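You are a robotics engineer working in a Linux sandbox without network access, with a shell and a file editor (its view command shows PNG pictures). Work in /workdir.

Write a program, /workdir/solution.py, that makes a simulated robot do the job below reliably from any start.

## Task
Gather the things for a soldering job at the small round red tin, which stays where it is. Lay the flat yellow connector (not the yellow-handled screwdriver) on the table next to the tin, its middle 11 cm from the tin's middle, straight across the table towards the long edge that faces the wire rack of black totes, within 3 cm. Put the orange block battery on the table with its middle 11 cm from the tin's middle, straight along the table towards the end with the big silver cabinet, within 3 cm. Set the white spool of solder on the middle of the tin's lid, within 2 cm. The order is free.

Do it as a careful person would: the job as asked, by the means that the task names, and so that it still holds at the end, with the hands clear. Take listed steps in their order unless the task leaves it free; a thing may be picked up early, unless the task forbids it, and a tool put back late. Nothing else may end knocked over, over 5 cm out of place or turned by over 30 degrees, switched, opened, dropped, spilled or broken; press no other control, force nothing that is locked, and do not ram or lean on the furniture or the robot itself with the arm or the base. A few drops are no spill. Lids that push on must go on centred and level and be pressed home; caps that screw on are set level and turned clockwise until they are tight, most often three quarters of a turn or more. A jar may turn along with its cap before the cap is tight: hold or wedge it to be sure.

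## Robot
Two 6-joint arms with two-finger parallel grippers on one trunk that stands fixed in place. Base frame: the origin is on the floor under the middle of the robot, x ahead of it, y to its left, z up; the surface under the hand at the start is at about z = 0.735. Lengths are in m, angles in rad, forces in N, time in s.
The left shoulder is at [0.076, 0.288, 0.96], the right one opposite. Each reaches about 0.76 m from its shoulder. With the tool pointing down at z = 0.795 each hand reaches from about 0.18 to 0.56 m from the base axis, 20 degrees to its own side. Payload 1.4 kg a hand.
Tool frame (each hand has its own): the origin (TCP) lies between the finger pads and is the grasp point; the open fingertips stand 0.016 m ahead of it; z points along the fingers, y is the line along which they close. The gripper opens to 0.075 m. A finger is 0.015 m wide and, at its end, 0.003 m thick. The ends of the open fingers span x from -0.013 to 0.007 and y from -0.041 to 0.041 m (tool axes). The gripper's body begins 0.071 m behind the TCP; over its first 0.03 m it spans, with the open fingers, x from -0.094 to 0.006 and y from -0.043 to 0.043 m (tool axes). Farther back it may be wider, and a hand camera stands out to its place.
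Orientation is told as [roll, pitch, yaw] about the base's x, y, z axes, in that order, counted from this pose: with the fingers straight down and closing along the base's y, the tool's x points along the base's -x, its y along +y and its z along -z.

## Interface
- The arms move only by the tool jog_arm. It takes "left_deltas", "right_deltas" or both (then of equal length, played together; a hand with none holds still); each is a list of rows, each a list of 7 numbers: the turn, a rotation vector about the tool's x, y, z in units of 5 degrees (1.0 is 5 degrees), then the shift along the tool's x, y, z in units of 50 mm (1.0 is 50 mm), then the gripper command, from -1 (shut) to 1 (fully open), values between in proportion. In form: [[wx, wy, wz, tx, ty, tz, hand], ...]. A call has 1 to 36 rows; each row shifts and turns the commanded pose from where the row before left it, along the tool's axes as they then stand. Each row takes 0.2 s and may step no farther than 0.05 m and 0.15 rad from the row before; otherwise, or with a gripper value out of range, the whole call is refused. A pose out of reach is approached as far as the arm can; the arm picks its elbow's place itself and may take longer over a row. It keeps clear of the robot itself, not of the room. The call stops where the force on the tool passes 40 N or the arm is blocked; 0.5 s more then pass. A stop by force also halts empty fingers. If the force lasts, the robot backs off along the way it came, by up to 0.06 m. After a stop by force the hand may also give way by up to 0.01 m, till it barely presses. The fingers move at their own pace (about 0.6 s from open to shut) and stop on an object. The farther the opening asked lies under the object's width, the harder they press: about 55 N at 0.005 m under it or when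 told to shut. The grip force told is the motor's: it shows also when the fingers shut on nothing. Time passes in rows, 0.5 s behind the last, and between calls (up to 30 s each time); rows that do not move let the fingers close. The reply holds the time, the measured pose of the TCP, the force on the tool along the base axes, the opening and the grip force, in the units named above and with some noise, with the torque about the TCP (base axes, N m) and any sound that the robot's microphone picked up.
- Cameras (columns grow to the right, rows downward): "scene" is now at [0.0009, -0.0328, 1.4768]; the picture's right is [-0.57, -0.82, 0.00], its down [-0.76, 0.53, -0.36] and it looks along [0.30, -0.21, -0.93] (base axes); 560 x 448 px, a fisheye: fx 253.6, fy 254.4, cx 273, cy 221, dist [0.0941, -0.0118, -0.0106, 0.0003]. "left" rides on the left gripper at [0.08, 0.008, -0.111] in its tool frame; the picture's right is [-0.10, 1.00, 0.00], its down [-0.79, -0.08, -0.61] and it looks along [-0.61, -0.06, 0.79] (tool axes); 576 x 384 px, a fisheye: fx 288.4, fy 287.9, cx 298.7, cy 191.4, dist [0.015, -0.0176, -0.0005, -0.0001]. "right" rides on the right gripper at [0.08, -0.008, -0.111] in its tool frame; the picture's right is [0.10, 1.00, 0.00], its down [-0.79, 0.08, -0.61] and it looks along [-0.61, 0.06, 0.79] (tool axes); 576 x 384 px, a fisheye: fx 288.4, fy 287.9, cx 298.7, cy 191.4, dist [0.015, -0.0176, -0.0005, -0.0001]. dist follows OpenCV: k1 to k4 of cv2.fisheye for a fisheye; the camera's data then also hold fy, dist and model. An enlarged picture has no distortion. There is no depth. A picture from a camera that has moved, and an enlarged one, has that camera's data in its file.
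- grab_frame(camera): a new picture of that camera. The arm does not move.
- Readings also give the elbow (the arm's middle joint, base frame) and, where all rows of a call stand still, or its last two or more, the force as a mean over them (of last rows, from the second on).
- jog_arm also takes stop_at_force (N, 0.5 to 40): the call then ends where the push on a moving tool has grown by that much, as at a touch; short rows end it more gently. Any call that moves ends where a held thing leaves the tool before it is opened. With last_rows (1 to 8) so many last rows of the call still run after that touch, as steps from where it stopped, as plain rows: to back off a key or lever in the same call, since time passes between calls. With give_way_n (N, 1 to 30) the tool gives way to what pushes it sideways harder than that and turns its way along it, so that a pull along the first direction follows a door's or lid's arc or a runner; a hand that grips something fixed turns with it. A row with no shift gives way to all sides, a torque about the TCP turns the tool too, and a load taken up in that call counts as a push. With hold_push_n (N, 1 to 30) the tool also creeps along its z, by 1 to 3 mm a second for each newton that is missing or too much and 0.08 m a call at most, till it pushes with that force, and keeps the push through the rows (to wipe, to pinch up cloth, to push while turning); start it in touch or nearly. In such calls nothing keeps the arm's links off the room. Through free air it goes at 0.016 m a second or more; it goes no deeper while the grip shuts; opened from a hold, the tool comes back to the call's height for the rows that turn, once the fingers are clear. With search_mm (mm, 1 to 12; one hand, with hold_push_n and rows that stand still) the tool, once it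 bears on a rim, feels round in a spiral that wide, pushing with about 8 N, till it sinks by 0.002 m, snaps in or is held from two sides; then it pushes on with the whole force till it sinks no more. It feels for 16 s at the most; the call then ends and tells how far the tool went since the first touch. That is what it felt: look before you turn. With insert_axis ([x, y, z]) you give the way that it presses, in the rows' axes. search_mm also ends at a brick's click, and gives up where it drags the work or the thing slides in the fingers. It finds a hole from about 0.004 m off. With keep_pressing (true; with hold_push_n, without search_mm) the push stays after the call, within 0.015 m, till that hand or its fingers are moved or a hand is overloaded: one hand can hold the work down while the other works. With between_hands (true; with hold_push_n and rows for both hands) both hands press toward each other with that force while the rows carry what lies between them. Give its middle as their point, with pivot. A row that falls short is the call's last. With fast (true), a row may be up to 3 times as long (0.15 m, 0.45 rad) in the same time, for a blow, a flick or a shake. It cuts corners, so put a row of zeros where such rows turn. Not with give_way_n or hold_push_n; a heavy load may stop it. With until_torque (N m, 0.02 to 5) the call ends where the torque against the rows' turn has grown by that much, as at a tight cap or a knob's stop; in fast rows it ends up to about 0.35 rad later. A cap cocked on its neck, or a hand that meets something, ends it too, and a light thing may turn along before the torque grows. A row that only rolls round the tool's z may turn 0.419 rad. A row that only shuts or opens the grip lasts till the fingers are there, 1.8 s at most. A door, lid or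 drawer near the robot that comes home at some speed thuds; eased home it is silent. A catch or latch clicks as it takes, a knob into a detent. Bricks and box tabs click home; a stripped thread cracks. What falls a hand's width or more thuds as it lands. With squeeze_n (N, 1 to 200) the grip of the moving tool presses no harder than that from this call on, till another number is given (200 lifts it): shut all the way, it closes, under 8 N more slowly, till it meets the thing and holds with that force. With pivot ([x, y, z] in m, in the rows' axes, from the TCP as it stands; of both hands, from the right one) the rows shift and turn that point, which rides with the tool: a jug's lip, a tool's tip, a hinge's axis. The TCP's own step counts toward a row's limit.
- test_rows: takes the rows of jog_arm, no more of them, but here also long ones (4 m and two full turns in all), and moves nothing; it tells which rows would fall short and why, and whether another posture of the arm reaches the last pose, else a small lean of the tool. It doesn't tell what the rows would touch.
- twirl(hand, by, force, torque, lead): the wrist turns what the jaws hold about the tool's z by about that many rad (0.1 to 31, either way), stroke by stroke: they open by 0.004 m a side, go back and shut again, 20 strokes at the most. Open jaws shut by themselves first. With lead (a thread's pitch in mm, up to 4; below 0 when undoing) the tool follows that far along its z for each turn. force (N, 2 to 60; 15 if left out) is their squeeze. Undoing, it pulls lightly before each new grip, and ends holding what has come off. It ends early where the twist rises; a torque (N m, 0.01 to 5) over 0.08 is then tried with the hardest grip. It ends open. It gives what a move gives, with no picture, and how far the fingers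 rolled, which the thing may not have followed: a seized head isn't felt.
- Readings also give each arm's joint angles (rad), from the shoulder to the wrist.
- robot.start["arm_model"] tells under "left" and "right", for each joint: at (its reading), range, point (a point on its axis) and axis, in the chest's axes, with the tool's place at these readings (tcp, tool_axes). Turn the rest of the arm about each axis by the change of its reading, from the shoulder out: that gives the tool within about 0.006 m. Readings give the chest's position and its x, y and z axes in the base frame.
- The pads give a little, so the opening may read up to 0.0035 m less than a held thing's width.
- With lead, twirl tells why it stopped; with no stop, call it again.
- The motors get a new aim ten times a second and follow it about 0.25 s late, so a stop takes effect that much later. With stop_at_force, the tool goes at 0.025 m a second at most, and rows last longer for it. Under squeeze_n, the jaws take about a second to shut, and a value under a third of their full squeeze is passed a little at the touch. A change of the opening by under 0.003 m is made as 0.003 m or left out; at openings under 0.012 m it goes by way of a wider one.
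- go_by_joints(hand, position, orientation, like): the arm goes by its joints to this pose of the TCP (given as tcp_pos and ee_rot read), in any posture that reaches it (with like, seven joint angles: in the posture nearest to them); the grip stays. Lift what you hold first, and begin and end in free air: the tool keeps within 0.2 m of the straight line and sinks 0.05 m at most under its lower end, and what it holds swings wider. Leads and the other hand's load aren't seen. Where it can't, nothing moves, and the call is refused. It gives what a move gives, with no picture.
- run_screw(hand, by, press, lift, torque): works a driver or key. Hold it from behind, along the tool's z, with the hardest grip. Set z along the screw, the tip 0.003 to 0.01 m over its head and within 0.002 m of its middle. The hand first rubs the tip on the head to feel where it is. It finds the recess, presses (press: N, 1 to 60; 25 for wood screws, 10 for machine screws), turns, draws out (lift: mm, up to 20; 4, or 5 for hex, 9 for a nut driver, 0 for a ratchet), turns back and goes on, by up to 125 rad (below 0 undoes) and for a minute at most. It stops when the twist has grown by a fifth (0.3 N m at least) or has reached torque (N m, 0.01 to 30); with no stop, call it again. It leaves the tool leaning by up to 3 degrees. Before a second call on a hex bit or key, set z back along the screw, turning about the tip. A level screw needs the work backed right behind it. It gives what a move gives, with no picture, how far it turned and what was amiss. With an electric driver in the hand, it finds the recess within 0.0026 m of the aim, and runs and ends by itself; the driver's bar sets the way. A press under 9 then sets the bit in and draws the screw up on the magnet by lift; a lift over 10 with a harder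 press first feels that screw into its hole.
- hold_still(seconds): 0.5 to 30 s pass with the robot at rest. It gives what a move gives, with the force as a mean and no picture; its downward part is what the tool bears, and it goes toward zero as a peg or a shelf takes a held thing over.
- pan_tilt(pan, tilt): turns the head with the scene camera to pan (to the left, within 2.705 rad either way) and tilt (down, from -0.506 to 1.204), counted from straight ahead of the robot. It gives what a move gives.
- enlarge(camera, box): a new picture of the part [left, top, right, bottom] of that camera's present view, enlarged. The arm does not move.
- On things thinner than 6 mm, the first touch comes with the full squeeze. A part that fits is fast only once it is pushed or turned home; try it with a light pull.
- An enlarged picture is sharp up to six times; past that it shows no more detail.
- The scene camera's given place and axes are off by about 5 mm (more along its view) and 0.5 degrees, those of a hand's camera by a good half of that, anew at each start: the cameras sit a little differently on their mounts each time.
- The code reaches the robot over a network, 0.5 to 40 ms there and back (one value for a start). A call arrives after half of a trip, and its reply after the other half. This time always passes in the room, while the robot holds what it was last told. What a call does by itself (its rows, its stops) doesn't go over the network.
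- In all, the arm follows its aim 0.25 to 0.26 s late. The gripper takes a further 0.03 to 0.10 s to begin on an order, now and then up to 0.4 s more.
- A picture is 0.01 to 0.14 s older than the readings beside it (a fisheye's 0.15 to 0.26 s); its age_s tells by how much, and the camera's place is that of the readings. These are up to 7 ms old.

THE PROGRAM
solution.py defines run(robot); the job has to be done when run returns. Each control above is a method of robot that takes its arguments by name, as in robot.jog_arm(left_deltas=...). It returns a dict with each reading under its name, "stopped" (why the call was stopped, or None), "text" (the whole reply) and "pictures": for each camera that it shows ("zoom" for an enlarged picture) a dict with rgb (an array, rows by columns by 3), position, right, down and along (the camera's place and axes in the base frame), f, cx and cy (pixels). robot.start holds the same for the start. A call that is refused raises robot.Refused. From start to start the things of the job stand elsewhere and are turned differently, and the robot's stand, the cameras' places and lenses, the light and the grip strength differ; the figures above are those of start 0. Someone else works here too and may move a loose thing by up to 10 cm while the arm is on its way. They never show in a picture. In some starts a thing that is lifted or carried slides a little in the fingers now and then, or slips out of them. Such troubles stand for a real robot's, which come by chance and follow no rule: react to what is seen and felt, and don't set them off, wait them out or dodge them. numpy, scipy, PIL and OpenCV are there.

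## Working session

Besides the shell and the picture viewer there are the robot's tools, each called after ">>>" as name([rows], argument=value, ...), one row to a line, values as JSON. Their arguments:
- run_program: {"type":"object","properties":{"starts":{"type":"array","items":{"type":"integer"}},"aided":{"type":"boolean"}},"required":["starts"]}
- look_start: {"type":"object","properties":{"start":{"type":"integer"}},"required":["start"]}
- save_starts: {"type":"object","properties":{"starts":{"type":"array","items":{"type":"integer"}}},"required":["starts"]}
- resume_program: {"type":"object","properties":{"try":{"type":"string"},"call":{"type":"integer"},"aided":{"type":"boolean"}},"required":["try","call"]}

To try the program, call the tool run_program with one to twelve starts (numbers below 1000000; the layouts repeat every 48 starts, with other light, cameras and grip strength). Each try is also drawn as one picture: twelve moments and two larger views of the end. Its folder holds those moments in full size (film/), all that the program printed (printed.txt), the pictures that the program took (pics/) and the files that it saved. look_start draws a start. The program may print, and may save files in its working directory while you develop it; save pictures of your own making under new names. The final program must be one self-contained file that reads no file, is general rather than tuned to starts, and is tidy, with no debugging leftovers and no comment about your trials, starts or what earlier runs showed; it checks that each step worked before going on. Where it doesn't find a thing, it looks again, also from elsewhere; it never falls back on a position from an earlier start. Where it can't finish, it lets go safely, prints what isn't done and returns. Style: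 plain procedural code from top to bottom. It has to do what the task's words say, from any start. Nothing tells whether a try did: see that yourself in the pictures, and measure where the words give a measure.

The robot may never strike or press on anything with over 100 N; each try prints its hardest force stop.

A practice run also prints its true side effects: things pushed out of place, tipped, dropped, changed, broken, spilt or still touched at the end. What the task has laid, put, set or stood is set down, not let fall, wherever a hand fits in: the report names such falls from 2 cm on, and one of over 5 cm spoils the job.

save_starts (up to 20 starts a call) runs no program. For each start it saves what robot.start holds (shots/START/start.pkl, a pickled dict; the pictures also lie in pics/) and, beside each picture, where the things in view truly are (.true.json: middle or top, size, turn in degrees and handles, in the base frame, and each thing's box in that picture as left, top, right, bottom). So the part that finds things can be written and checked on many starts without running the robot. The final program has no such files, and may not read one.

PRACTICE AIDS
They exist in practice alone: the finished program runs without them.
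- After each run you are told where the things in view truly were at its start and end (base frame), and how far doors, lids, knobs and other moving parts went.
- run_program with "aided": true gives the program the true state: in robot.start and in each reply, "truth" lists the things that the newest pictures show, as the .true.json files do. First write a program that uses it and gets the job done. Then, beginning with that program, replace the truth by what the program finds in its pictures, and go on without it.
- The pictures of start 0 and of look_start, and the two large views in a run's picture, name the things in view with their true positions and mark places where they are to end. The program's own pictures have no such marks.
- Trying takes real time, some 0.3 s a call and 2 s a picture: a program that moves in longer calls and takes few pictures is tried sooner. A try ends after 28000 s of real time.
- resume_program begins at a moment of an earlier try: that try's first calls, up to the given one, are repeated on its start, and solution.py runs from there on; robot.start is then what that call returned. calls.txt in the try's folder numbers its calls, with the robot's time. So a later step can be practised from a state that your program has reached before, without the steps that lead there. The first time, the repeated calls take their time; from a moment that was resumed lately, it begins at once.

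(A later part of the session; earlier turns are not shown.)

>>> run_program(starts=[5,14,30], aided=true)

```text
start 5: the program ran to its end; ended at 241 s after 186 calls; force stops 0; side effects: none; picture: runs/010_start5/film.png
truly, at the start (base frame, m): thermocouple connector middle [0.523, 0.549, 0.746], turned -59.0 degrees; work table top [0.559, 0.276, 0.735], turned -45.0 degrees; block battery middle [0.252, 0.29, 0.759], turned -155.0 degrees; solder spool middle [0.33, 0.121, 0.75], turned 50.0 degrees; flux tin lid middle [0.361, 0.219, 0.788], turned -45.0 degrees; data plug middle [0.206, 0.538, 0.739], turned -45.0 degrees; usb cable middle [0.096, 0.555, 0.737]; laptop lid middle [-0.042, 0.618, 0.871], turned to 107.0 degrees (shut 0.0, open 135.0); laptop middle [0.074, 0.722, 0.744], turned -48.0 degrees; usb plug middle [0.387, 0.543, 0.738], turned -35.0 degrees; flux tin middle [0.361, 0.219, 0.763], turned -45.0 degrees; power adapter middle [0.391, 0.465, 0.749], turned 105.0 degrees; usb plug middle [-0.126, 0.714, 0.738], turned 125.0 degrees; stepper motor middle [0.484, 0.407, 0.764], turned -35.0 degrees; motor connector middle [0.593, 0.149, 0.745], turned -45.0 degrees; blower rotor middle [-0.153, 0.472, 1.144], turned to 0.0 degrees (shut 0.0, open 360.0)
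truly, at the end (base frame, m): thermocouple connector middle [0.439, 0.304, 0.746], turned -57.0 degrees; work table top [0.559, 0.276, 0.735], turned -45.0 degrees; block battery middle [0.442, 0.155, 0.759], turned -153.0 degrees; solder spool middle [0.35, 0.215, 0.81], turned 53.0 degrees; flux tin lid middle [0.361, 0.219, 0.788], turned -45.0 degrees; flux tin middle [0.361, 0.219, 0.763], turned -45.0 degrees; motor connector middle [0.593, 0.149, 0.745], turned -45.0 degrees
truly, parts that move: laptop lid turns from 0 (shut) to 135 (open) degrees: 107 at the start, 107 to 107 on the way, 107 at the end; blower rotor turns from 0 (shut) to 360 (open) degrees: 0 at the start, 0 to 0 on the way, 0 at the end; carton lid turns from 0 (shut) to 150 (open) degrees: -0 at the start, -0 to -0 on the way, -0 at the end
Traceback (most recent call last):
  File "solution.py", line 1409, in run
    plain_run(Log(robot))
    ~~~~~~~~~^^^^^^^^^^^^
  File "solution.py", line 1293, in run
    survey(cell, SIZE)
    ~~~~~~^^^^^^^^^^^^
  File "solution.py", line 740, in survey
    travel(cell, hand, [np.r_[joints[0], PARKED[1:]], joints])
    ~~~~~~^^^^^^^^^^^^^^^^^^^^^^^^^^^^^^^^^^^^^^^^^^^^^^^^^^^^
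  File "solution.py", line 579, in travel
    raise Setback(f"the {hand} arm did not get through: {stopped or 'it fell short'}")
<run_path>.Setback: the left arm did not get through: it fell short

start 14: the program ran to its end; ended at 178 s after 124 calls; force stops 0; side effects: none; picture: runs/010_start14/film.png
truly, at the start (base frame, m): thermocouple connector middle [0.707, 0.011, 0.746], turned -104.0 degrees; work table top [0.59, -0.15, 0.735], turned -90.0 degrees; block battery middle [0.363, 0.144, 0.759], turned 168.0 degrees; solder spool middle [0.297, -0.246, 0.75], turned -11.0 degrees; flux tin lid middle [0.41, -0.05, 0.788], turned -90.0 degrees; flux tin middle [0.41, -0.05, 0.763], turned -90.0 degrees; motor connector middle [0.525, -0.264, 0.745], turned -90.0 degrees; rubber grommet middle [0.379, 0.325, 0.738], turned -90.0 degrees; power adapter middle [0.606, 0.102, 0.749], turned 60.0 degrees; data plug middle [0.526, 0.285, 0.739], turned -90.0 degrees; splice connector middle [0.325, 0.37, 0.74], turned -70.0 degrees; stepper motor middle [0.63, -0.005, 0.764], turned -80.0 degrees; usb cable middle [0.461, 0.375, 0.737]; usb plug middle [0.658, 0.16, 0.738], turned -80.0 degrees; screwdriver middle [0.639, -0.353, 0.747], turned -160.0 degrees; carton lid middle [0.624, -0.502, 0.77], turned to -0.0 degrees (shut 0.0, open 150.0)
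truly, at the end (base frame, m): thermocouple connector middle [0.707, 0.011, 0.746], turned -104.0 degrees; work table top [0.59, -0.15, 0.735], turned -90.0 degrees; block battery middle [0.409, -0.158, 0.759], turned 159.0 degrees; solder spool middle [0.297, -0.246, 0.75], turned -11.0 degrees; flux tin lid middle [0.41, -0.05, 0.788], turned -90.0 degrees
truly, parts that move: carton lid turns from 0 (shut) to 150 (open) degrees: -0 at the start, -0 to -0 on the way, -0 at the end; blower rotor turns from 0 (shut) to 360 (open) degrees: 0 at the start, 0 to 0 on the way, 0 at the end; laptop lid turns from 0 (shut) to 135 (open) degrees: 107 at the start, 107 to 107 on the way, 107 at the end
the connector is not where it was
the spool is not where it was

start 30: the program ran to its end; ended at 207 s after 163 calls; force stops 0; side effects: none; picture: runs/010_start30/film.png
truly, at the start (base frame, m): thermocouple connector middle [0.56, 0.573, 0.746], turned -59.0 degrees; work table top [0.559, 0.346, 0.735], turned -45.0 degrees; block battery middle [0.185, 0.393, 0.759], turned 28.0 degrees; solder spool middle [0.294, 0.13, 0.75], turned 123.0 degrees; flux tin lid middle [0.361, 0.29, 0.788], turned -45.0 degrees; data plug middle [0.206, 0.609, 0.739], turned -45.0 degrees; usb cable middle [0.096, 0.626, 0.737]; laptop lid middle [-0.042, 0.689, 0.871], turned to 107.0 degrees (shut 0.0, open 135.0); laptop middle [0.074, 0.793, 0.744], turned -48.0 degrees; usb plug middle [0.387, 0.614, 0.738], turned -35.0 degrees; power adapter middle [0.391, 0.536, 0.749], turned 105.0 degrees; flux tin middle [0.361, 0.29, 0.763], turned -45.0 degrees; blower rotor middle [-0.153, 0.542, 1.144], turned to 0.0 degrees (shut 0.0, open 360.0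); stepper motor middle [0.484, 0.477, 0.764], turned -35.0 degrees; usb plug middle [-0.126, 0.785, 0.738], turned 125.0 degrees; motor connector middle [0.593, 0.22, 0.745], turned -45.0 degrees
truly, at the end (base frame, m): thermocouple connector middle [0.449, 0.367, 0.746], turned -69.0 degrees; work table top [0.559, 0.346, 0.735], turned -45.0 degrees; block battery middle [0.185, 0.393, 0.759], turned 28.0 degrees; solder spool middle [0.363, 0.29, 0.81], turned 127.0 degrees; flux tin lid middle [0.361, 0.29, 0.788], turned -45.0 degrees; flux tin middle [0.361, 0.29, 0.763], turned -45.0 degrees; motor connector middle [0.593, 0.22, 0.745], turned -45.0 degrees
truly, parts that move: laptop lid turns from 0 (shut) to 135 (open) degrees: 107 at the start, 107 to 107 on the way, 107 at the end; blower rotor turns from 0 (shut) to 360 (open) degrees: 0 at the start, 0 to 0 on the way, 0 at the end
the battery is not where it was
Traceback (most recent call last):
  File "solution.py", line 1409, in run
    plain_run(Log(robot))
    ~~~~~~~~~^^^^^^^^^^^^
  File "solution.py", line 1293, in run
    survey(cell, SIZE)
    ~~~~~~^^^^^^^^^^^^
  File "solution.py", line 740, in survey
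    travel(cell, hand, [np.r_[joints[0], PARKED[1:]], joints])
    ~~~~~~^^^^^^^^^^^^^^^^^^^^^^^^^^^^^^^^^^^^^^^^^^^^^^^^^^^^
  File "solution.py", line 579, in travel
    raise Setback(f"the {hand} arm did not get through: {stopped or 'it fell short'}")
<run_path>.Setback: the left arm did not get through: it fell short
```

```bash
cd /workdir; cut -c1-210 runs/010_start5/notes.txt | grep -v "park lead" | head -120
```

```text
[11] find scene tin [366.4 225.9 764.5] yaw 2  err [5.4 6.9] trueyaw -45.0 1.0
[17] rack 44.5 [np.int64(6233), np.int64(0)]
[20] find scene tin [367.  226.  764.5] yaw 2  err [6. 7.] trueyaw -45.0 1.0
[22] find scene spool [335.9 126.6 750.5] yaw -3  err [5.9 5.6] trueyaw 50.0 1.0
[23] find scene battery [257.  297.1 759. ] yaw 25  err [5.  7.1] trueyaw -155.0 0.99
[25] find scene connector [528.9 559.  746. ] yaw 31  err [ 5.9 10. ] trueyaw -59.0 1.0
[37] warp [  7 -10] [1.  0.  9.2 0.  1.  0.8]
[37] plan battery left cost 0.9 (place 0.1) [255.2 301.  767.8] head -65 tilt 3 bank 0 pad [0. 0. 2.] open 56 gaps [ 35.8  23.8 103.4] spare 320 -> [441.9 151.3 767.8] head -60 tilt 3 bank 0
[40]   saw battery 1.0 [ 8.6  4.7 -4.  -1.8  3.7 -0.9 -0.9 -0.8  6.8]
[41]   saw tin 1.0 [ 1.3 -5.  -2.8 -2.3  2.9 -1.2  0.   0.   0. ]
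[41]   both 1.0 [ 7.3  0.  -1.9 -1.7  3.5 -4.8 -2.  -5.7  3. ]
[41]   error [ 7.3  0.  -1.9] [-1.7  3.5 -4.8]
[41] plan battery left cost 1.0 (place 0.1) [253.  295.2 767.8] head -62 tilt 3 bank 0 pad [0. 0. 2.] open 56 gaps [ 34.4  24.6 103.4] spare 336 -> [441.9 151.3 767.8] head -60 tilt 3 bank 0
[42]    ease [11.2  6.2 64.4] [-1.7  2.7 -7.6] lead [-1.7 -0.4 -1.3] [-1.   0.7 -0.3]
[43]    ease [-0.9 -1.   0.5] [-0.4  0.4 -0.4] lead [-0.8  0.6 -1.8] [0.1 1.3 2. ]
[45]   saw battery 1.0 [ 0.4  3.3  3.2 -0.1  0.3  0.  -0.  -0.7  0.1]
[46]   saw tin 0 False
[46]   error [7.7 3.3 1.2] [-1.8  3.8 -4.8]
[46]    ease [-0.5  3.  28.7] [-0.5  0.8 -0.5] lead [-0.8  0.6 -1.8] [0.4 0.8 1.6]
[47]    ease [ 0.8 -0.4  0.3] [ 0.   0.1 -0.1] lead [-1.6  1.  -2. ] [1.1 0.  2.1]
[47]    ease [ 0.8 -0.4 30.3] [ 0.   0.1 -0.1] lead [-1.6  1.  -2. ] [1.1 0.  2.1]
[48]    ease [ 0.2 -0.9  0.1] [-0.  -0.1  0.5] lead [-1.9  1.9 -2.1] [0.4 1.3 2.2]
[50]   saw battery 1.0 [ 0.5  0.2 -0.2  0.1 -0.1  0.  -0.1 -0.1 -0. ]
[51]   saw tin 0 False
[51]   error [8.2 3.6 1. ] [-1.7  3.8 -4.8]
[51]    ease [ 0.7 -0.6 -0.2] [ 0.  -0.2  0.5] lead [-1.8  1.9 -2.1] [-0.3  1.4  1.4]
[52]   grip 0.025 59.0
[55]   hold 0.96 [-0.9 -0.2 -1.5 -0.5 -0.4 -0.2]
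[55]   hold 0.96 [-0.9 -0.2 -1.5 -0.7 -0.4 -0.3]
[55]   held at [250.1 291.2 805.6] yaw 28  err [4.1 1.2] trueyaw -155.0 dz 0.6 tilt 0 truetilt 1
[55]   placing 0.06 [442.4 151.5 766.2] head -60 tilt 3 bank -0
[57]   saw tin 0 False
[57]   error [8.2 3.6 1. ] [-1.7  3.8 -4.8]
[58]   hold 0.97 [ 0.7  0.2 -0.  -0.1 -0.1 -0.1]
[58]   hold 0.98 [ 0.7  0.2 -0.  -0.1 -0.1 -0.1]
[58]   held at [443.4 148.  850.3] yaw 30  err [ 2.4 -7. ] trueyaw -153.0 dz -0.7 tilt 1 truetilt 1
[58]   placing 0.05 [442.7 150.8 766.2] head -60 tilt 3 bank -0
[58]    ease [-0.8  0.6 51.2] [-0.6 -0.5 -0.1] lead [ 0.6  0.1 -1.3] [-4.3  3.5 -1. ]
[59]    ease [ 2.5 -0.4  3.2] [-0.1 -0.3  0.1] lead [-1.9  0.5 -4.5] [-0.2  0.4  0.8]
[59]    ease [ 2.5 -0.4 31.2] [-0.1 -0.3  0.1] lead [-1.9  0.5 -4.5] [-0.2  0.4  0.8]
[60]    ease [ 1.2 -0.8  0.9] [0.1 0.2 0.1] lead [-3.2  1.3 -5.5] [0.8 0.1 1.2]
[61]    down [ 0.9 -0.5 10. ] lead [-2.9  1.  -5.6] [0.1 0.7 1.1]
[62]    down [ 0.1 -0.   6.8] lead [-2.1  0.5 -5.4] [-1.2  1.3  0.7]
[63]    down [ 0.6 -0.6  3.7] lead [-2.6  1.1 -5.3] [-0.5  0.1  1.4]
[64]    down [ 0.6 -0.8  0.9] lead [-2.6  1.3 -5.5] [-3.5  2.5  1.1]
[65]    down [ 0.5 -0.4 -1.1] lead [-2.5  0.9 -6.5] [-1.2  0.8  2.5]
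[66]    down [ 0.7 -0.3 -1.3] lead [-2.7  0.8 -9.3] [-0.3  0.   2.8]
[67]    down [ 0.7 -0.3 -1.6] lead [ -2.7   0.8 -12. ] [-1.7  1.2  4.9]
[68]    down [ 0.7 -0.2 -1.9] lead [ -2.7   0.7 -14.7] [-2.5 -0.4  6.3]
[76] find scene tin [366.9 225.9 764.5] yaw 3  err [5.9 6.9] trueyaw -45.0 1.0
[77] find scene spool [336.1 126.7 750.5] yaw -3  err [6.1 5.7] trueyaw 50.0 1.0
[78] find scene battery [448.  160.9 759. ] yaw 27  err [6.  5.9] trueyaw -153.0 0.93
[79] find scene connector [528.7 558.9 746. ] yaw 31  err [5.7 9.9] trueyaw -59.0 1.0
[79] plan connector left cost 0.9 (place 0.1) [523.6 555.8 756.4] head 31 tilt 18 bank 0 pad [0. 0. 5.] open 54 gaps [62.5 78.8 87.1] spare 38 -> [440.2 300.  756.4] head 30 tilt 18 bank 0
[83]   saw connector 1.0 [ 7.6 -1.9 -9.5 -0.5  3.3 -1.   1.1  0.5  6.6]
[83]   saw tin 0 False
[83]   error [ 7.6 -1.9 -9.5] [-0.5  3.3 -1. ]
[83] plan connector left cost 1.1 (place 0.1) [525.3 555.9 756.7] head 38 tilt 15 bank 0 pad [0. 0. 5.] open 54 gaps [69.5 87.4 88.8] spare 41 -> [441.  299.3 756.7] head 40 tilt 15 bank 0
[84]    ease [ 6.4 -1.  59.4] [ 1.3  0.5 -7.7] lead [-0.5 -1.  -4.2] [-6.5 -4.1 -1.3]
[85]    ease [-0.7 -3.8 -8.9] [-0.2  0.8 -0.5] lead [0.2 2.8 4.7] [4.8 2.  0. ]
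[86]    ease [-0.9  0.6 -2.5] [-0.2  0.4  0.1] lead [1.1 2.2 7.2] [-5.9 -4.9 -0.8]
[88]   saw connector 1.0 [ 1.5  1.2  1.9 -1.5  0.8 -0.  -0.4 -0.3  0.2]
[88]   saw tin 0 False
[88]   error [ 9.2 -0.7 -7.6] [-2.   4.1 -1. ]
[88]    ease [ 1.2  2.3 24.9] [-1.6  1.1 -0.1] lead [0.9 2.  6.7] [-1.4 -1.4 -0.3]
[89]    ease [-0.2  0.  -0.2] [-0.6  0.   0.3] lead [1.1 1.9 7. ] [10.2  6.7 -2.8]
[89]    ease [-0.2  0.  29.8] [-0.6  0.   0.3] lead [1.1 1.9 7. ] [10.2  6.7 -2.8]
[90]    ease [ 3.7  3.9 15.3] [ 1.  -1.3  0.2] lead [-2.6 -2.  -8.3] [-6.5 -2.1  2.8]
[91]    ease [-1.4  0.4 -2.8] [0.2 0.1 0.1] lead [-1.1 -2.4 -5.4] [-7.3 -4.7  2.3]
[92]    ease [-0.2  0.6 -0.2] [0.2 0.  0.1] lead [-0.9 -3.1 -5.2] [-7.  -3.2  1.2]
[94]   saw connector 1.0 [-1.3  2.3  1.6 -0.7  0.4  0.   0.3 -0.5 -0.1]
[94]   saw tin 0 False
[94]   error [ 7.8  1.6 -6. ] [-2.7  4.5 -1. ]
[94]    ease [-1.9  3.5  1.4] [-0.4  0.4  0.2] lead [-0.9 -3.1 -5.2] [-6.3 -2.7  0.8]
[95]    ease [ 0.8  0.2 -2.2] [-0.3  0.  -0.2] lead [-1.7 -3.2 -3. ] [1.3 1.4 0.3]
[96]   grip 0.0252 58.8
[99]   hold 0.78 [-0.1 -0.1 -0.4 -0.3 -0.2  0. ]
[99]   hold 0.78 [-0.1 -0.1 -0.4 -0.2 -0.2  0. ]
[99]   held at [524.5 554.1 782. ] yaw 38  err [6.5 9.1] trueyaw -59.0 dz 1.0 tilt 1 truetilt 2
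[99]   placing 0.34 [441.8 299.7 754.1] head 40 tilt 15 bank -0
[101]   saw tin 0 False
[101]   error [ 7.8  1.6 -6. ] [-2.7  4.5 -1. ]
[102]   hold 0.84 [ 0.   0.2  0.1  0.  -0.1  0.1]
[102]   hold 0.84 [ 0.   0.2  0.1  0.1 -0.1  0.1]
[102]   held at [444.9 302.7 831.8] yaw 40  err [ 8.9 -1.3] trueyaw -57.0 dz -2.2 tilt 1 truetilt 3
[102]   placing 0.31 [442.  299.5 754.3] head 40 tilt 14 bank -0
[102]    ease [-0.4 -0.2 45.9] [-0.5  0.8 -0.2] lead [0.2 0.3 4. ] [ 4.8  0.9 -1.4]
[103]    ease [1.9 0.2 8.1] [ 0.3 -1.   0.2] lead [-1.7  0.1 -4.1] [ 0.9 -0.2  2.4]
[104]    ease [-0.5  0.6 -0.6] [ 0.3 -0.3 -0.1] lead [-1.3 -0.6 -3.4] [-5.1  0.8  1.7]
[104]    ease [-0.5  0.6 27.4] [ 0.3 -0.3 -0.1] lead [-1.3 -0.6 -3.4] [-5.1  0.8  1.7]
[105]    ease [0.7 0.6 0.7] [ 0.3 -0.3 -0.1] lead [-2.  -1.2 -4.1] [-2.1 -0.5  2.9]
[106]    down [1.  0.4 9.5] lead [-2.3 -1.  -3.9] [-2.   0.9  3.1]
[107]    down [1.4 0.4 7.2] lead [-2.7 -1.  -4.6] [0.6 0.3 1.4]
[108]    down [2.  0.4 3.4] lead [-3.3 -1.  -3.8] [0.5 0.9 1.4]
[109]    down [ 1.2  0.  -0.3] lead [-2.5 -0.6 -3.1] [-2.7  1.   2.4]
[110]    down [ 1.7  0.4 -2.3] lead [-3.  -1.  -4.1] [0.2 0.7 2. ]
[111]    down [ 0.9  0.5 -3.3] lead [-2.2 -1.1 -6.1] [-1.   0.1  3.9]
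[112]    down [ 1.   0.3 -3.7] lead [-2.3 -0.9 -8.7] [-1.8  0.9  6.6]
[113]    down [ 1.1 -0.1 -4. ] lead [ -2.4  -0.5 -11.4] [-2.3  0.8  7.3]
[121] find scene tin [366.9 225.9 764.5] yaw 3  err [5.9 6.9] trueyaw -45.0 1.0
[122] find scene spool [336.1 126.7 750.5] yaw -3  err [6.1 5.7] trueyaw 50.0 1.0
[123] find scene battery [448.5 159.8 759. ] yaw 19  err [6.5 4.8] trueyaw -153.0 0.97
[124] find scene connector [441.9 309.2 746. ] yaw 33  err [2.9 5.2] trueyaw -57.0 0.94
[124] plan spool left cost 1.4 (place 0.2) [332.3 128.9 762.3] head -30 tilt 3 bank 0 pad [0. 0. 5.] open 75 gaps [49.1 19.9 97.9] spare 180 -> [363.  227.9 821.3] head -27 tilt 3 bank 0
[127]   saw spool 1.0 [ 4.4 14.3  1.   0.1  2.8  0.1 -0.7 -3.7  0.5]
[128]   saw tin 0.83 [ 11.5  12.8 -13.8   1.9  -0.6  -1.    0.    0.    0. ]
[128]   both 0.59 [ 6.6 19.5 -3.6 -1.6 -0.1 -3.1  5.2 -1.1 -0. ]
[128]   error [ 6.6 19.5 -3.6] [-1.6 -0.1 -3.1]
[128] plan spool left cost 1.5 (place 0.1) [337.8 127.7 765.5] head -30 tilt 0 bank 0 pad [0. 0. 8.] open 75 gaps [ 52.3  22.3 101.5] spare 153 -> [363.3 227.7 824.5] head -27 tilt 0 bank 0
[129]    ease [ 0.8 20.5 59.5] [-3.6 -2.6 -3.2] lead [ 0.3  0.2 -1.3] [-1.4  2.3  0.5]
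[130]    ease [-1.  2.  0.] [0.4 0.  0.1] lead [ 1.4 -1.8 -1.3] [-6.1  3.8  0.8]
[132]   saw spool 1.0 [ 6.8 -0.5  5.1  0.9  1.4  0.1 -1.2  0.3 -0.3]
[133]   saw tin 0.69 [ 9.4  0.2 -7.2  1.6  0.4 -1.4  0.   0.   0. ]
[133]   both 0.46 [ 7.1  0.2  3.1 -1.2  0.8 -0.5 -0.9 -0.9  1.2]
[133]   error [13.4 19.   1.5] [-0.7  1.3 -3. ]
[133]    ease [ 7.4  0.6 30.3] [1.3 1.4 0.5] lead [ 0.9 -1.1 -1.5] [-3.1  2.1  0.3]
[134]    ease [ 3.3 -1.5  2.5] [-0.1 -0.4  0.4] lead [-2.5  0.4 -4. ] [-0.2  0.7  0.7]
[135]    ease [-0.2  1.2 -2.2] [-0.  -0.1  0.1] lead [-2.3 -0.8 -1.9] [-2.3  1.1  0.6]
[135]    ease [-0.2  1.2 27.8] [-0.  -0.1  0.1] lead [-2.3 -0.8 -1.9] [-2.3  1.1  0.6]
[136]    ease [ 1.1 -0.8  1.9] [-0.2 -0.5 -0.1] lead [-3.5  0.1 -3.8] [-0.4  0.6  1.7]
```

View /workdir/runs/010_start5/fits.jpg

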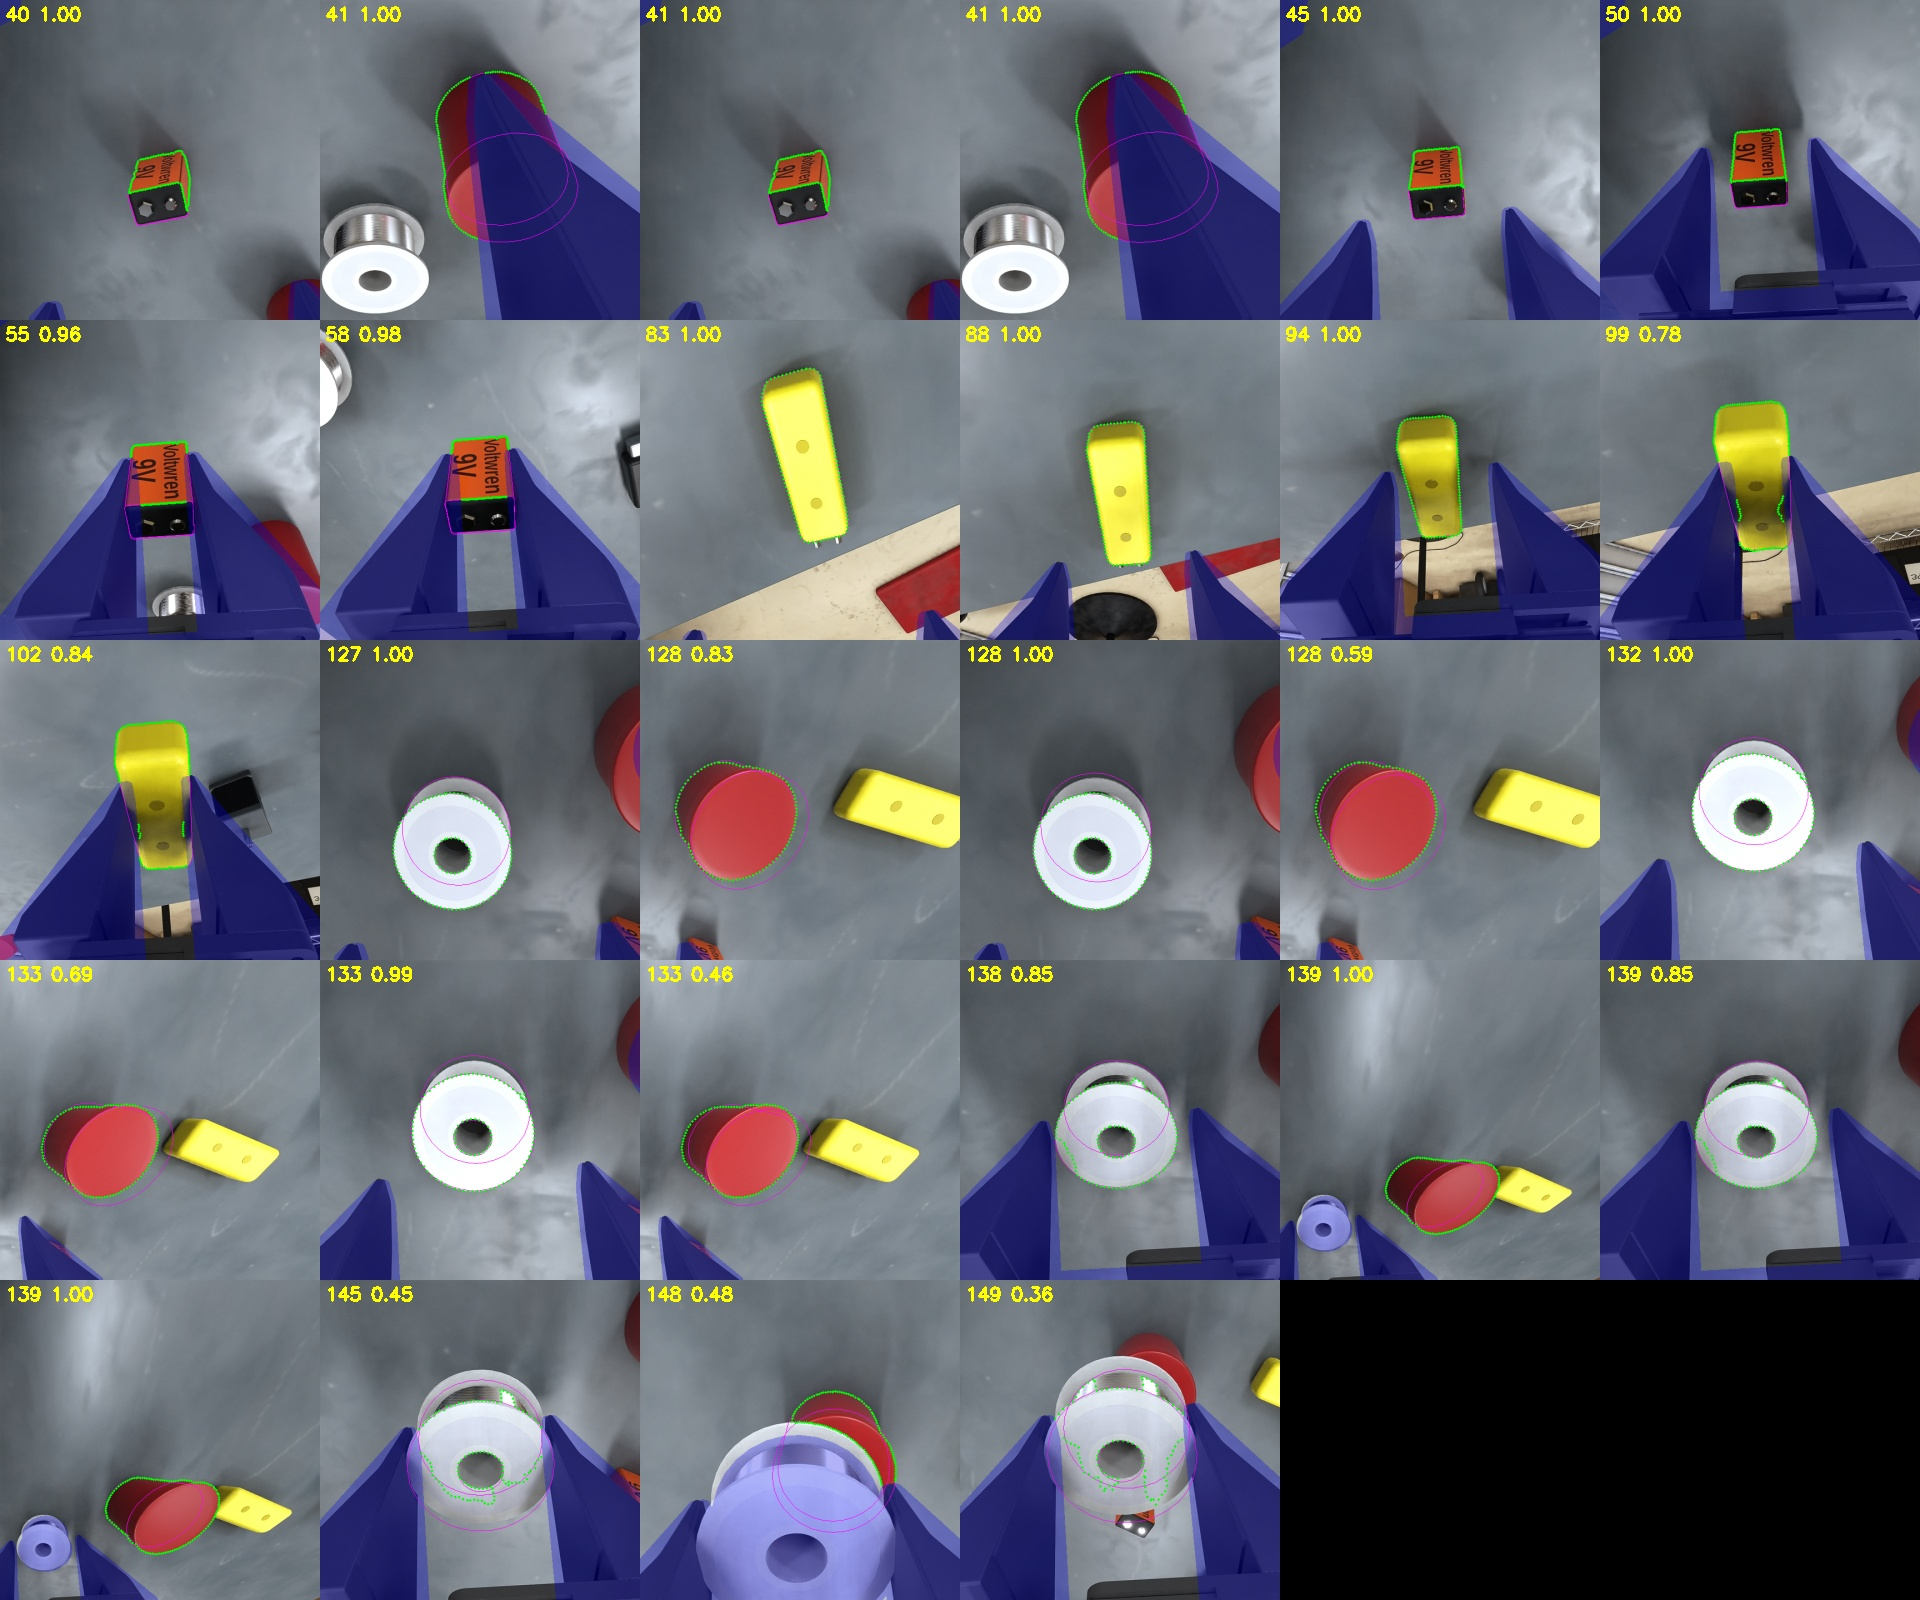

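```bash
cd /workdir && ls && wc -l src/*.py && cat src/a_head.py
```

```text
build.py
cal1.py
camerr.py
col.py
dbg_01_edge.jpg
dbg_02_edge.jpg
dev.py
explib.py
farplan.py
grid.py
kin.py
off.py
pics
rep.py
runs
shots
solution.py
src
st1.py
start0
t1.py
t2.py
t3.py
t4.py
t5.py
t6.py
tab.py
vis0.py
x_survey.py
  247 src/a_head.py
  247 src/b_vision.py
  134 src/c_motion.py
  264 src/d_survey.py
  189 src/e_plan.py
  212 src/f_job.py
  122 src/z_dev.py
 1415 total
"""Gather a connector, a battery and a spool of solder at the red tin.

The head camera finds the things, the table's edge, the rack and the height of
the clutter. Each thing is then moved by the grip that keeps the most room
round the hand; the hand's camera corrects the arm's readings on the way, and
the head camera checks the result. Lengths are in m and angles in rad.
"""
from itertools import product
from types import SimpleNamespace

import cv2
import numpy as np
from scipy import ndimage
from scipy.spatial.transform import Rotation

TABLE = 0.735
BESIDE_TIN = 0.11
UP = np.array([0.0, 0.0, 1.0])
DEGREE = np.pi / 180


# ---------------------------------------------------------------- geometry

def turned(axis, angle):
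    """Rotation matrices about a base axis, for one angle or an array of them."""
    angle = np.asarray(angle, float)
    vectors = angle.reshape(-1, 1) * np.eye(3)["xyz".index(axis)]
    return Rotation.from_rotvec(vectors).as_matrix().reshape(angle.shape + (3, 3))


def matrix(vector):
    return Rotation.from_rotvec(vector).as_matrix()


def vector(rotation):
    return Rotation.from_matrix(rotation).as_rotvec()


def level(angle):
    """Level unit vectors at these bearings."""
    return np.stack([np.cos(angle), np.sin(angle), 0 * np.asarray(angle)], -1)


def wrapped(angle):
    return (angle + np.pi) % (2 * np.pi) - np.pi


def bearing_of(way):
    return np.arctan2(way[..., 1], way[..., 0])


def length(way):
    return np.linalg.norm(way, axis=-1)


def apart(a, b):
    """Level distance between points."""
    return length((a - b)[..., :2])


def carried(pose, points):
    """Points given in the frame of a pose, or of several, in the base frame."""
    position, axes = pose
    return position[..., None, :] + points @ np.swapaxes(axes, -1, -2)


def corners(size):
    return np.array(list(product((-0.5, 0.5), repeat=3))) * np.asarray(size)


def ring(radius, height):
    return radius * level(np.arange(32) * np.pi / 16) + height * UP


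def block(size, rounding, height=0.0):
    """Points on a box with rounded edges."""
    ways = np.array(list(product((0, 1), repeat=3))[1:], float)
    ways /= np.linalg.norm(ways, axis=1, keepdims=True)
    eighth = np.array(size) / 2 - rounding + rounding * ways
    return (corners(2)[:, None] * eighth).reshape(-1, 3) + height * UP


def box_distance(points, middle, axes, size):
    beyond = np.abs((points - middle) @ axes) - np.asarray(size) / 2
    return length(np.maximum(beyond, 0)) + np.minimum(beyond.max(-1), 0)


# -------------------------------------------------------------- the things

SIZE = {"tin": np.array([0.054, 0.054, 0.059]),
        "spool": np.array([0.058, 0.058, 0.031]),
        "battery": np.array([0.026, 0.017, 0.048]),
        "connector": np.array([0.074, 0.026, 0.022])}
ROUND = ("tin", "spool")

# Convex parts whose rims bound the colour of each thing in a picture.
PARTS = {"tin": [np.r_[ring(0.025, -0.0295), ring(0.025, 0.02)],
                 np.r_[ring(0.0267, 0.018), ring(0.0267, 0.0285), ring(0.026, 0.0295)]],
         "spool": [np.r_[ring(0.029, 0.0155), ring(0.029, 0.0135)],
                   np.r_[ring(0.029, -0.0155), ring(0.029, -0.0135)],
                   ring(0.009, 0.0155)],
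         "battery": [block((0.0254, 0.0167, 0.0455), 0.0016, -0.00125),
                     block((0.0254, 0.0167, 0.002), 0.001, 0.0205)],
         "connector": [block(SIZE["connector"], 0.0045)]}

# The ways each thing can rest; the first is the proper one.
RESTS = {"tin": [np.eye(3)],
         "spool": [np.eye(3), turned("y", np.pi / 2)],
         "battery": [np.eye(3), turned("y", np.pi / 2), turned("y", np.pi / 2) @ turned("z", np.pi / 2)],
         "connector": [np.eye(3)]}


def new_thing(kind, middle, axes):
    return SimpleNamespace(kind=kind, middle=np.array(middle, float), axes=axes)


def extent(thing, way):
    """The thing's size along a direction."""
    own = np.abs(np.einsum("...i,...ij->...j", way, thing.axes))
    if thing.kind in ROUND:
        return SIZE[thing.kind][0] * length(own[..., :2]) + SIZE[thing.kind][2] * own[..., 2]
    return own @ SIZE[thing.kind]


def upright(thing):
    return abs(thing.axes[2, 2]) > 0.9


def surface(thing):
    return np.concatenate(PARTS[thing.kind]) @ thing.axes.T + thing.middle


def thing_distance(points, thing):
    if thing.kind not in ROUND:
        return box_distance(points, thing.middle, thing.axes, SIZE[thing.kind])
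    own = (points - thing.middle) @ thing.axes
    flat = np.stack([np.hypot(own[..., 0], own[..., 1]), 0 * own[..., 1], own[..., 2]], -1)
    return box_distance(flat, 0, np.eye(3), SIZE[thing.kind])


# ------------------------------------------------------------------ the arms

SIDE = {"left": 1.0, "right": -1.0}
SHOULDER = {hand: np.array([0.06, 0.3 * side, 0.96]) for hand, side in SIDE.items()}
SHOULDER_OFFSET, UPPER_ARM, WRIST_LINK = 0.02, 0.264, 0.074
FOREARM, FOREARM_BEND = np.hypot(0.245, 0.06), np.arctan2(0.06, 0.245)
WRIST_TO_TCP = np.array([0.044, 0.0, 0.1663])
FINGERS_DOWN = np.diag([-1.0, 1.0, -1.0])
PARKED = np.array([0.0, -0.6, 0.0, 1.95, 0.0, np.pi / 2, 0.0])
LOWEST = np.array([-2.583, -1.536, -np.inf, 0.035, -1.536, 0.035, -2.059])
HIGHEST = np.array([3.019, 2.059, np.inf, 3.054, 1.536, 3.107, 2.059])
WIDEST = 0.075

# The plate that carries the arms, and the shoulders on it: middle and size.
PLATE = (np.array([0.04, 0.0, 0.878]), np.array([0.22, 0.82, 0.03]))
BODY = [PLATE] + [(place - 0.01 * UP, np.array([0.1, 0.1, 0.11])) for place in SHOULDER.values()]


def joints_for(hand, position, axes):
    """Joint angles for TCP poses, and how much reach each leaves to spare."""
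    side = SIDE[hand]
    across, along = axes[..., 0], axes[..., 2]
    wrist = position - axes @ WRIST_TO_TCP - SHOULDER[hand]
    bearing = bearing_of(wrist)
    outward = level(bearing)
    pitch = np.arctan2(-along[..., 2], (along * outward).sum(-1))
    swing = np.arcsin(np.clip((along * np.cross(UP, outward)).sum(-1), -1, 1))
    out = np.hypot(wrist[..., 0], wrist[..., 1]) - SHOULDER_OFFSET - WRIST_LINK * np.cos(pitch)
    up = wrist[..., 2] + WRIST_LINK * np.sin(pitch)
    span = np.hypot(out, up)
    elbow = np.arccos(np.clip((span ** 2 - UPPER_ARM ** 2 - FOREARM ** 2) / (2 * UPPER_ARM * FOREARM), -1, 1))
    lean = np.arctan2(out, up) - np.arctan2(FOREARM * np.sin(elbow), UPPER_ARM + FOREARM * np.cos(elbow))
    unrolled = -np.sin(pitch)[..., None] * outward - np.cos(pitch)[..., None] * UP
    roll = np.arctan2((np.cross(unrolled, across) * along).sum(-1), (unrolled * across).sum(-1))
    wrist_pitch = pitch - lean - elbow - FOREARM_BEND + np.pi / 2
    joints = [-side * bearing, lean, 0 * lean, elbow + FOREARM_BEND, wrist_pitch, np.pi / 2 + side * swing, -side * roll]
    return np.stack(joints, -1), UPPER_ARM + FOREARM - span


def pose_for(hand, joints):
    """TCP poses for joint angles, and points along the arm from the shoulder to the wrist."""
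    side = SIDE[hand]
    outward = level(-side * joints[..., 0])

    def dipped(angle):
        return np.cos(angle)[..., None] * outward - np.sin(angle)[..., None] * UP

    forearm_pitch = joints[..., 1] + joints[..., 3] - np.pi / 2
    pitch = forearm_pitch + joints[..., 4]
    shoulder = SHOULDER[hand] + SHOULDER_OFFSET * outward
    elbow = shoulder + UPPER_ARM * dipped(joints[..., 1] - np.pi / 2)
    forearm_end = elbow + FOREARM * dipped(forearm_pitch - FOREARM_BEND)
    wrist = forearm_end + WRIST_LINK * dipped(pitch)
    swing, roll = side * (joints[..., 5:6] - np.pi / 2), -side * joints[..., 6:7]
    along = np.cos(swing) * dipped(pitch) + np.sin(swing) * np.cross(UP, outward)
    unrolled = dipped(pitch + np.pi / 2)
    across = np.cos(roll) * unrolled + np.sin(roll) * np.cross(along, unrolled)
    axes = np.stack([across, np.cross(along, across), along], -1)
    links = [shoulder + part * (elbow - shoulder) for part in (0.4, 0.7, 1.0)]
    links += [elbow + part * (forearm_end - elbow) for part in (0.25, 0.5, 0.75, 1.0)]
    links += [wrist, wrist - 0.05 * unrolled]
    return wrist + axes @ WRIST_TO_TCP, axes, np.stack(links, -2)


def tool_axes(heading, tilt, bank=0.0):
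    """Fingers tilted from straight down toward a heading, their closing line banked."""
    return turned("z", heading) @ turned("x", bank) @ turned("y", -np.asarray(tilt)) @ FINGERS_DOWN


def within_reach(hand, position, axes):
    """The poses, drawn in toward the shoulder where they are out of reach."""
    for _ in range(4):
        joints, spare = joints_for(hand, position, axes)
        position = position + np.minimum(spare - 0.0005, 0)[..., None] * level(-SIDE[hand] * joints[..., 0])
    return position, axes


def joint_path(hand, *stations):
    """TCP poses along straight lines between sets of joint angles."""
    legs = [np.linspace(start, end, int(np.abs(end - start).max() / 0.06) + 2)[1:]
            for start, end in zip(stations, stations[1:])]
    return pose_for(hand, np.concatenate(legs))[:2]


def finger_points(opening, side):
    """Points on one finger, in the tool frame."""
    # From the tip back: z, the x of the slanted edge, and the thickness.
    sections = [(0.016, -0.005, 0.003), (0.004, -0.014, 0.006), (-0.01, -0.024, 0.01),
                (-0.025, -0.035, 0.015), (-0.04, -0.047, 0.02), (-0.056, -0.062, 0.027), (-0.066, -0.09, 0.031)]
    shut = np.array([[x, side * y, z] for z, back, thick in sections
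                     for x in (0.005, back / 2, back) for y in (0.0, thick)])
    return shut + np.multiply.outer(opening, [0, side / 2, 0])[..., None, :]


def both_fingers(opening):
    return np.concatenate([finger_points(opening, side) for side in (1, -1)], -2)


def hand_points(hand):
    """Points on the gripper's body and on its camera, in the tool frame."""
    lens = np.array([0.08, 0.008 * SIDE[hand], -0.111])
    look = turned("y", -0.657)
    cube = np.array(list(product((-0.012, 0, 0.012), (-0.013, 0, 0.013), (-0.027, -0.003)))) @ look.T + lens
    stalk = [[x, lens[1] * x / lens[0] + y, -0.114] for x in (0.015, 0.035, 0.055, 0.07) for y in (-0.005, 0.005)]
    rail = list(product(np.linspace(-0.094, 0.006, 6), np.linspace(-0.045, 0.045, 5), [-0.071]))
    behind = list(product((-0.094, -0.044, 0.006), (-0.045, 0, 0.045), [-0.1]))
    return np.r_[cube, stalk, rail, behind]
```

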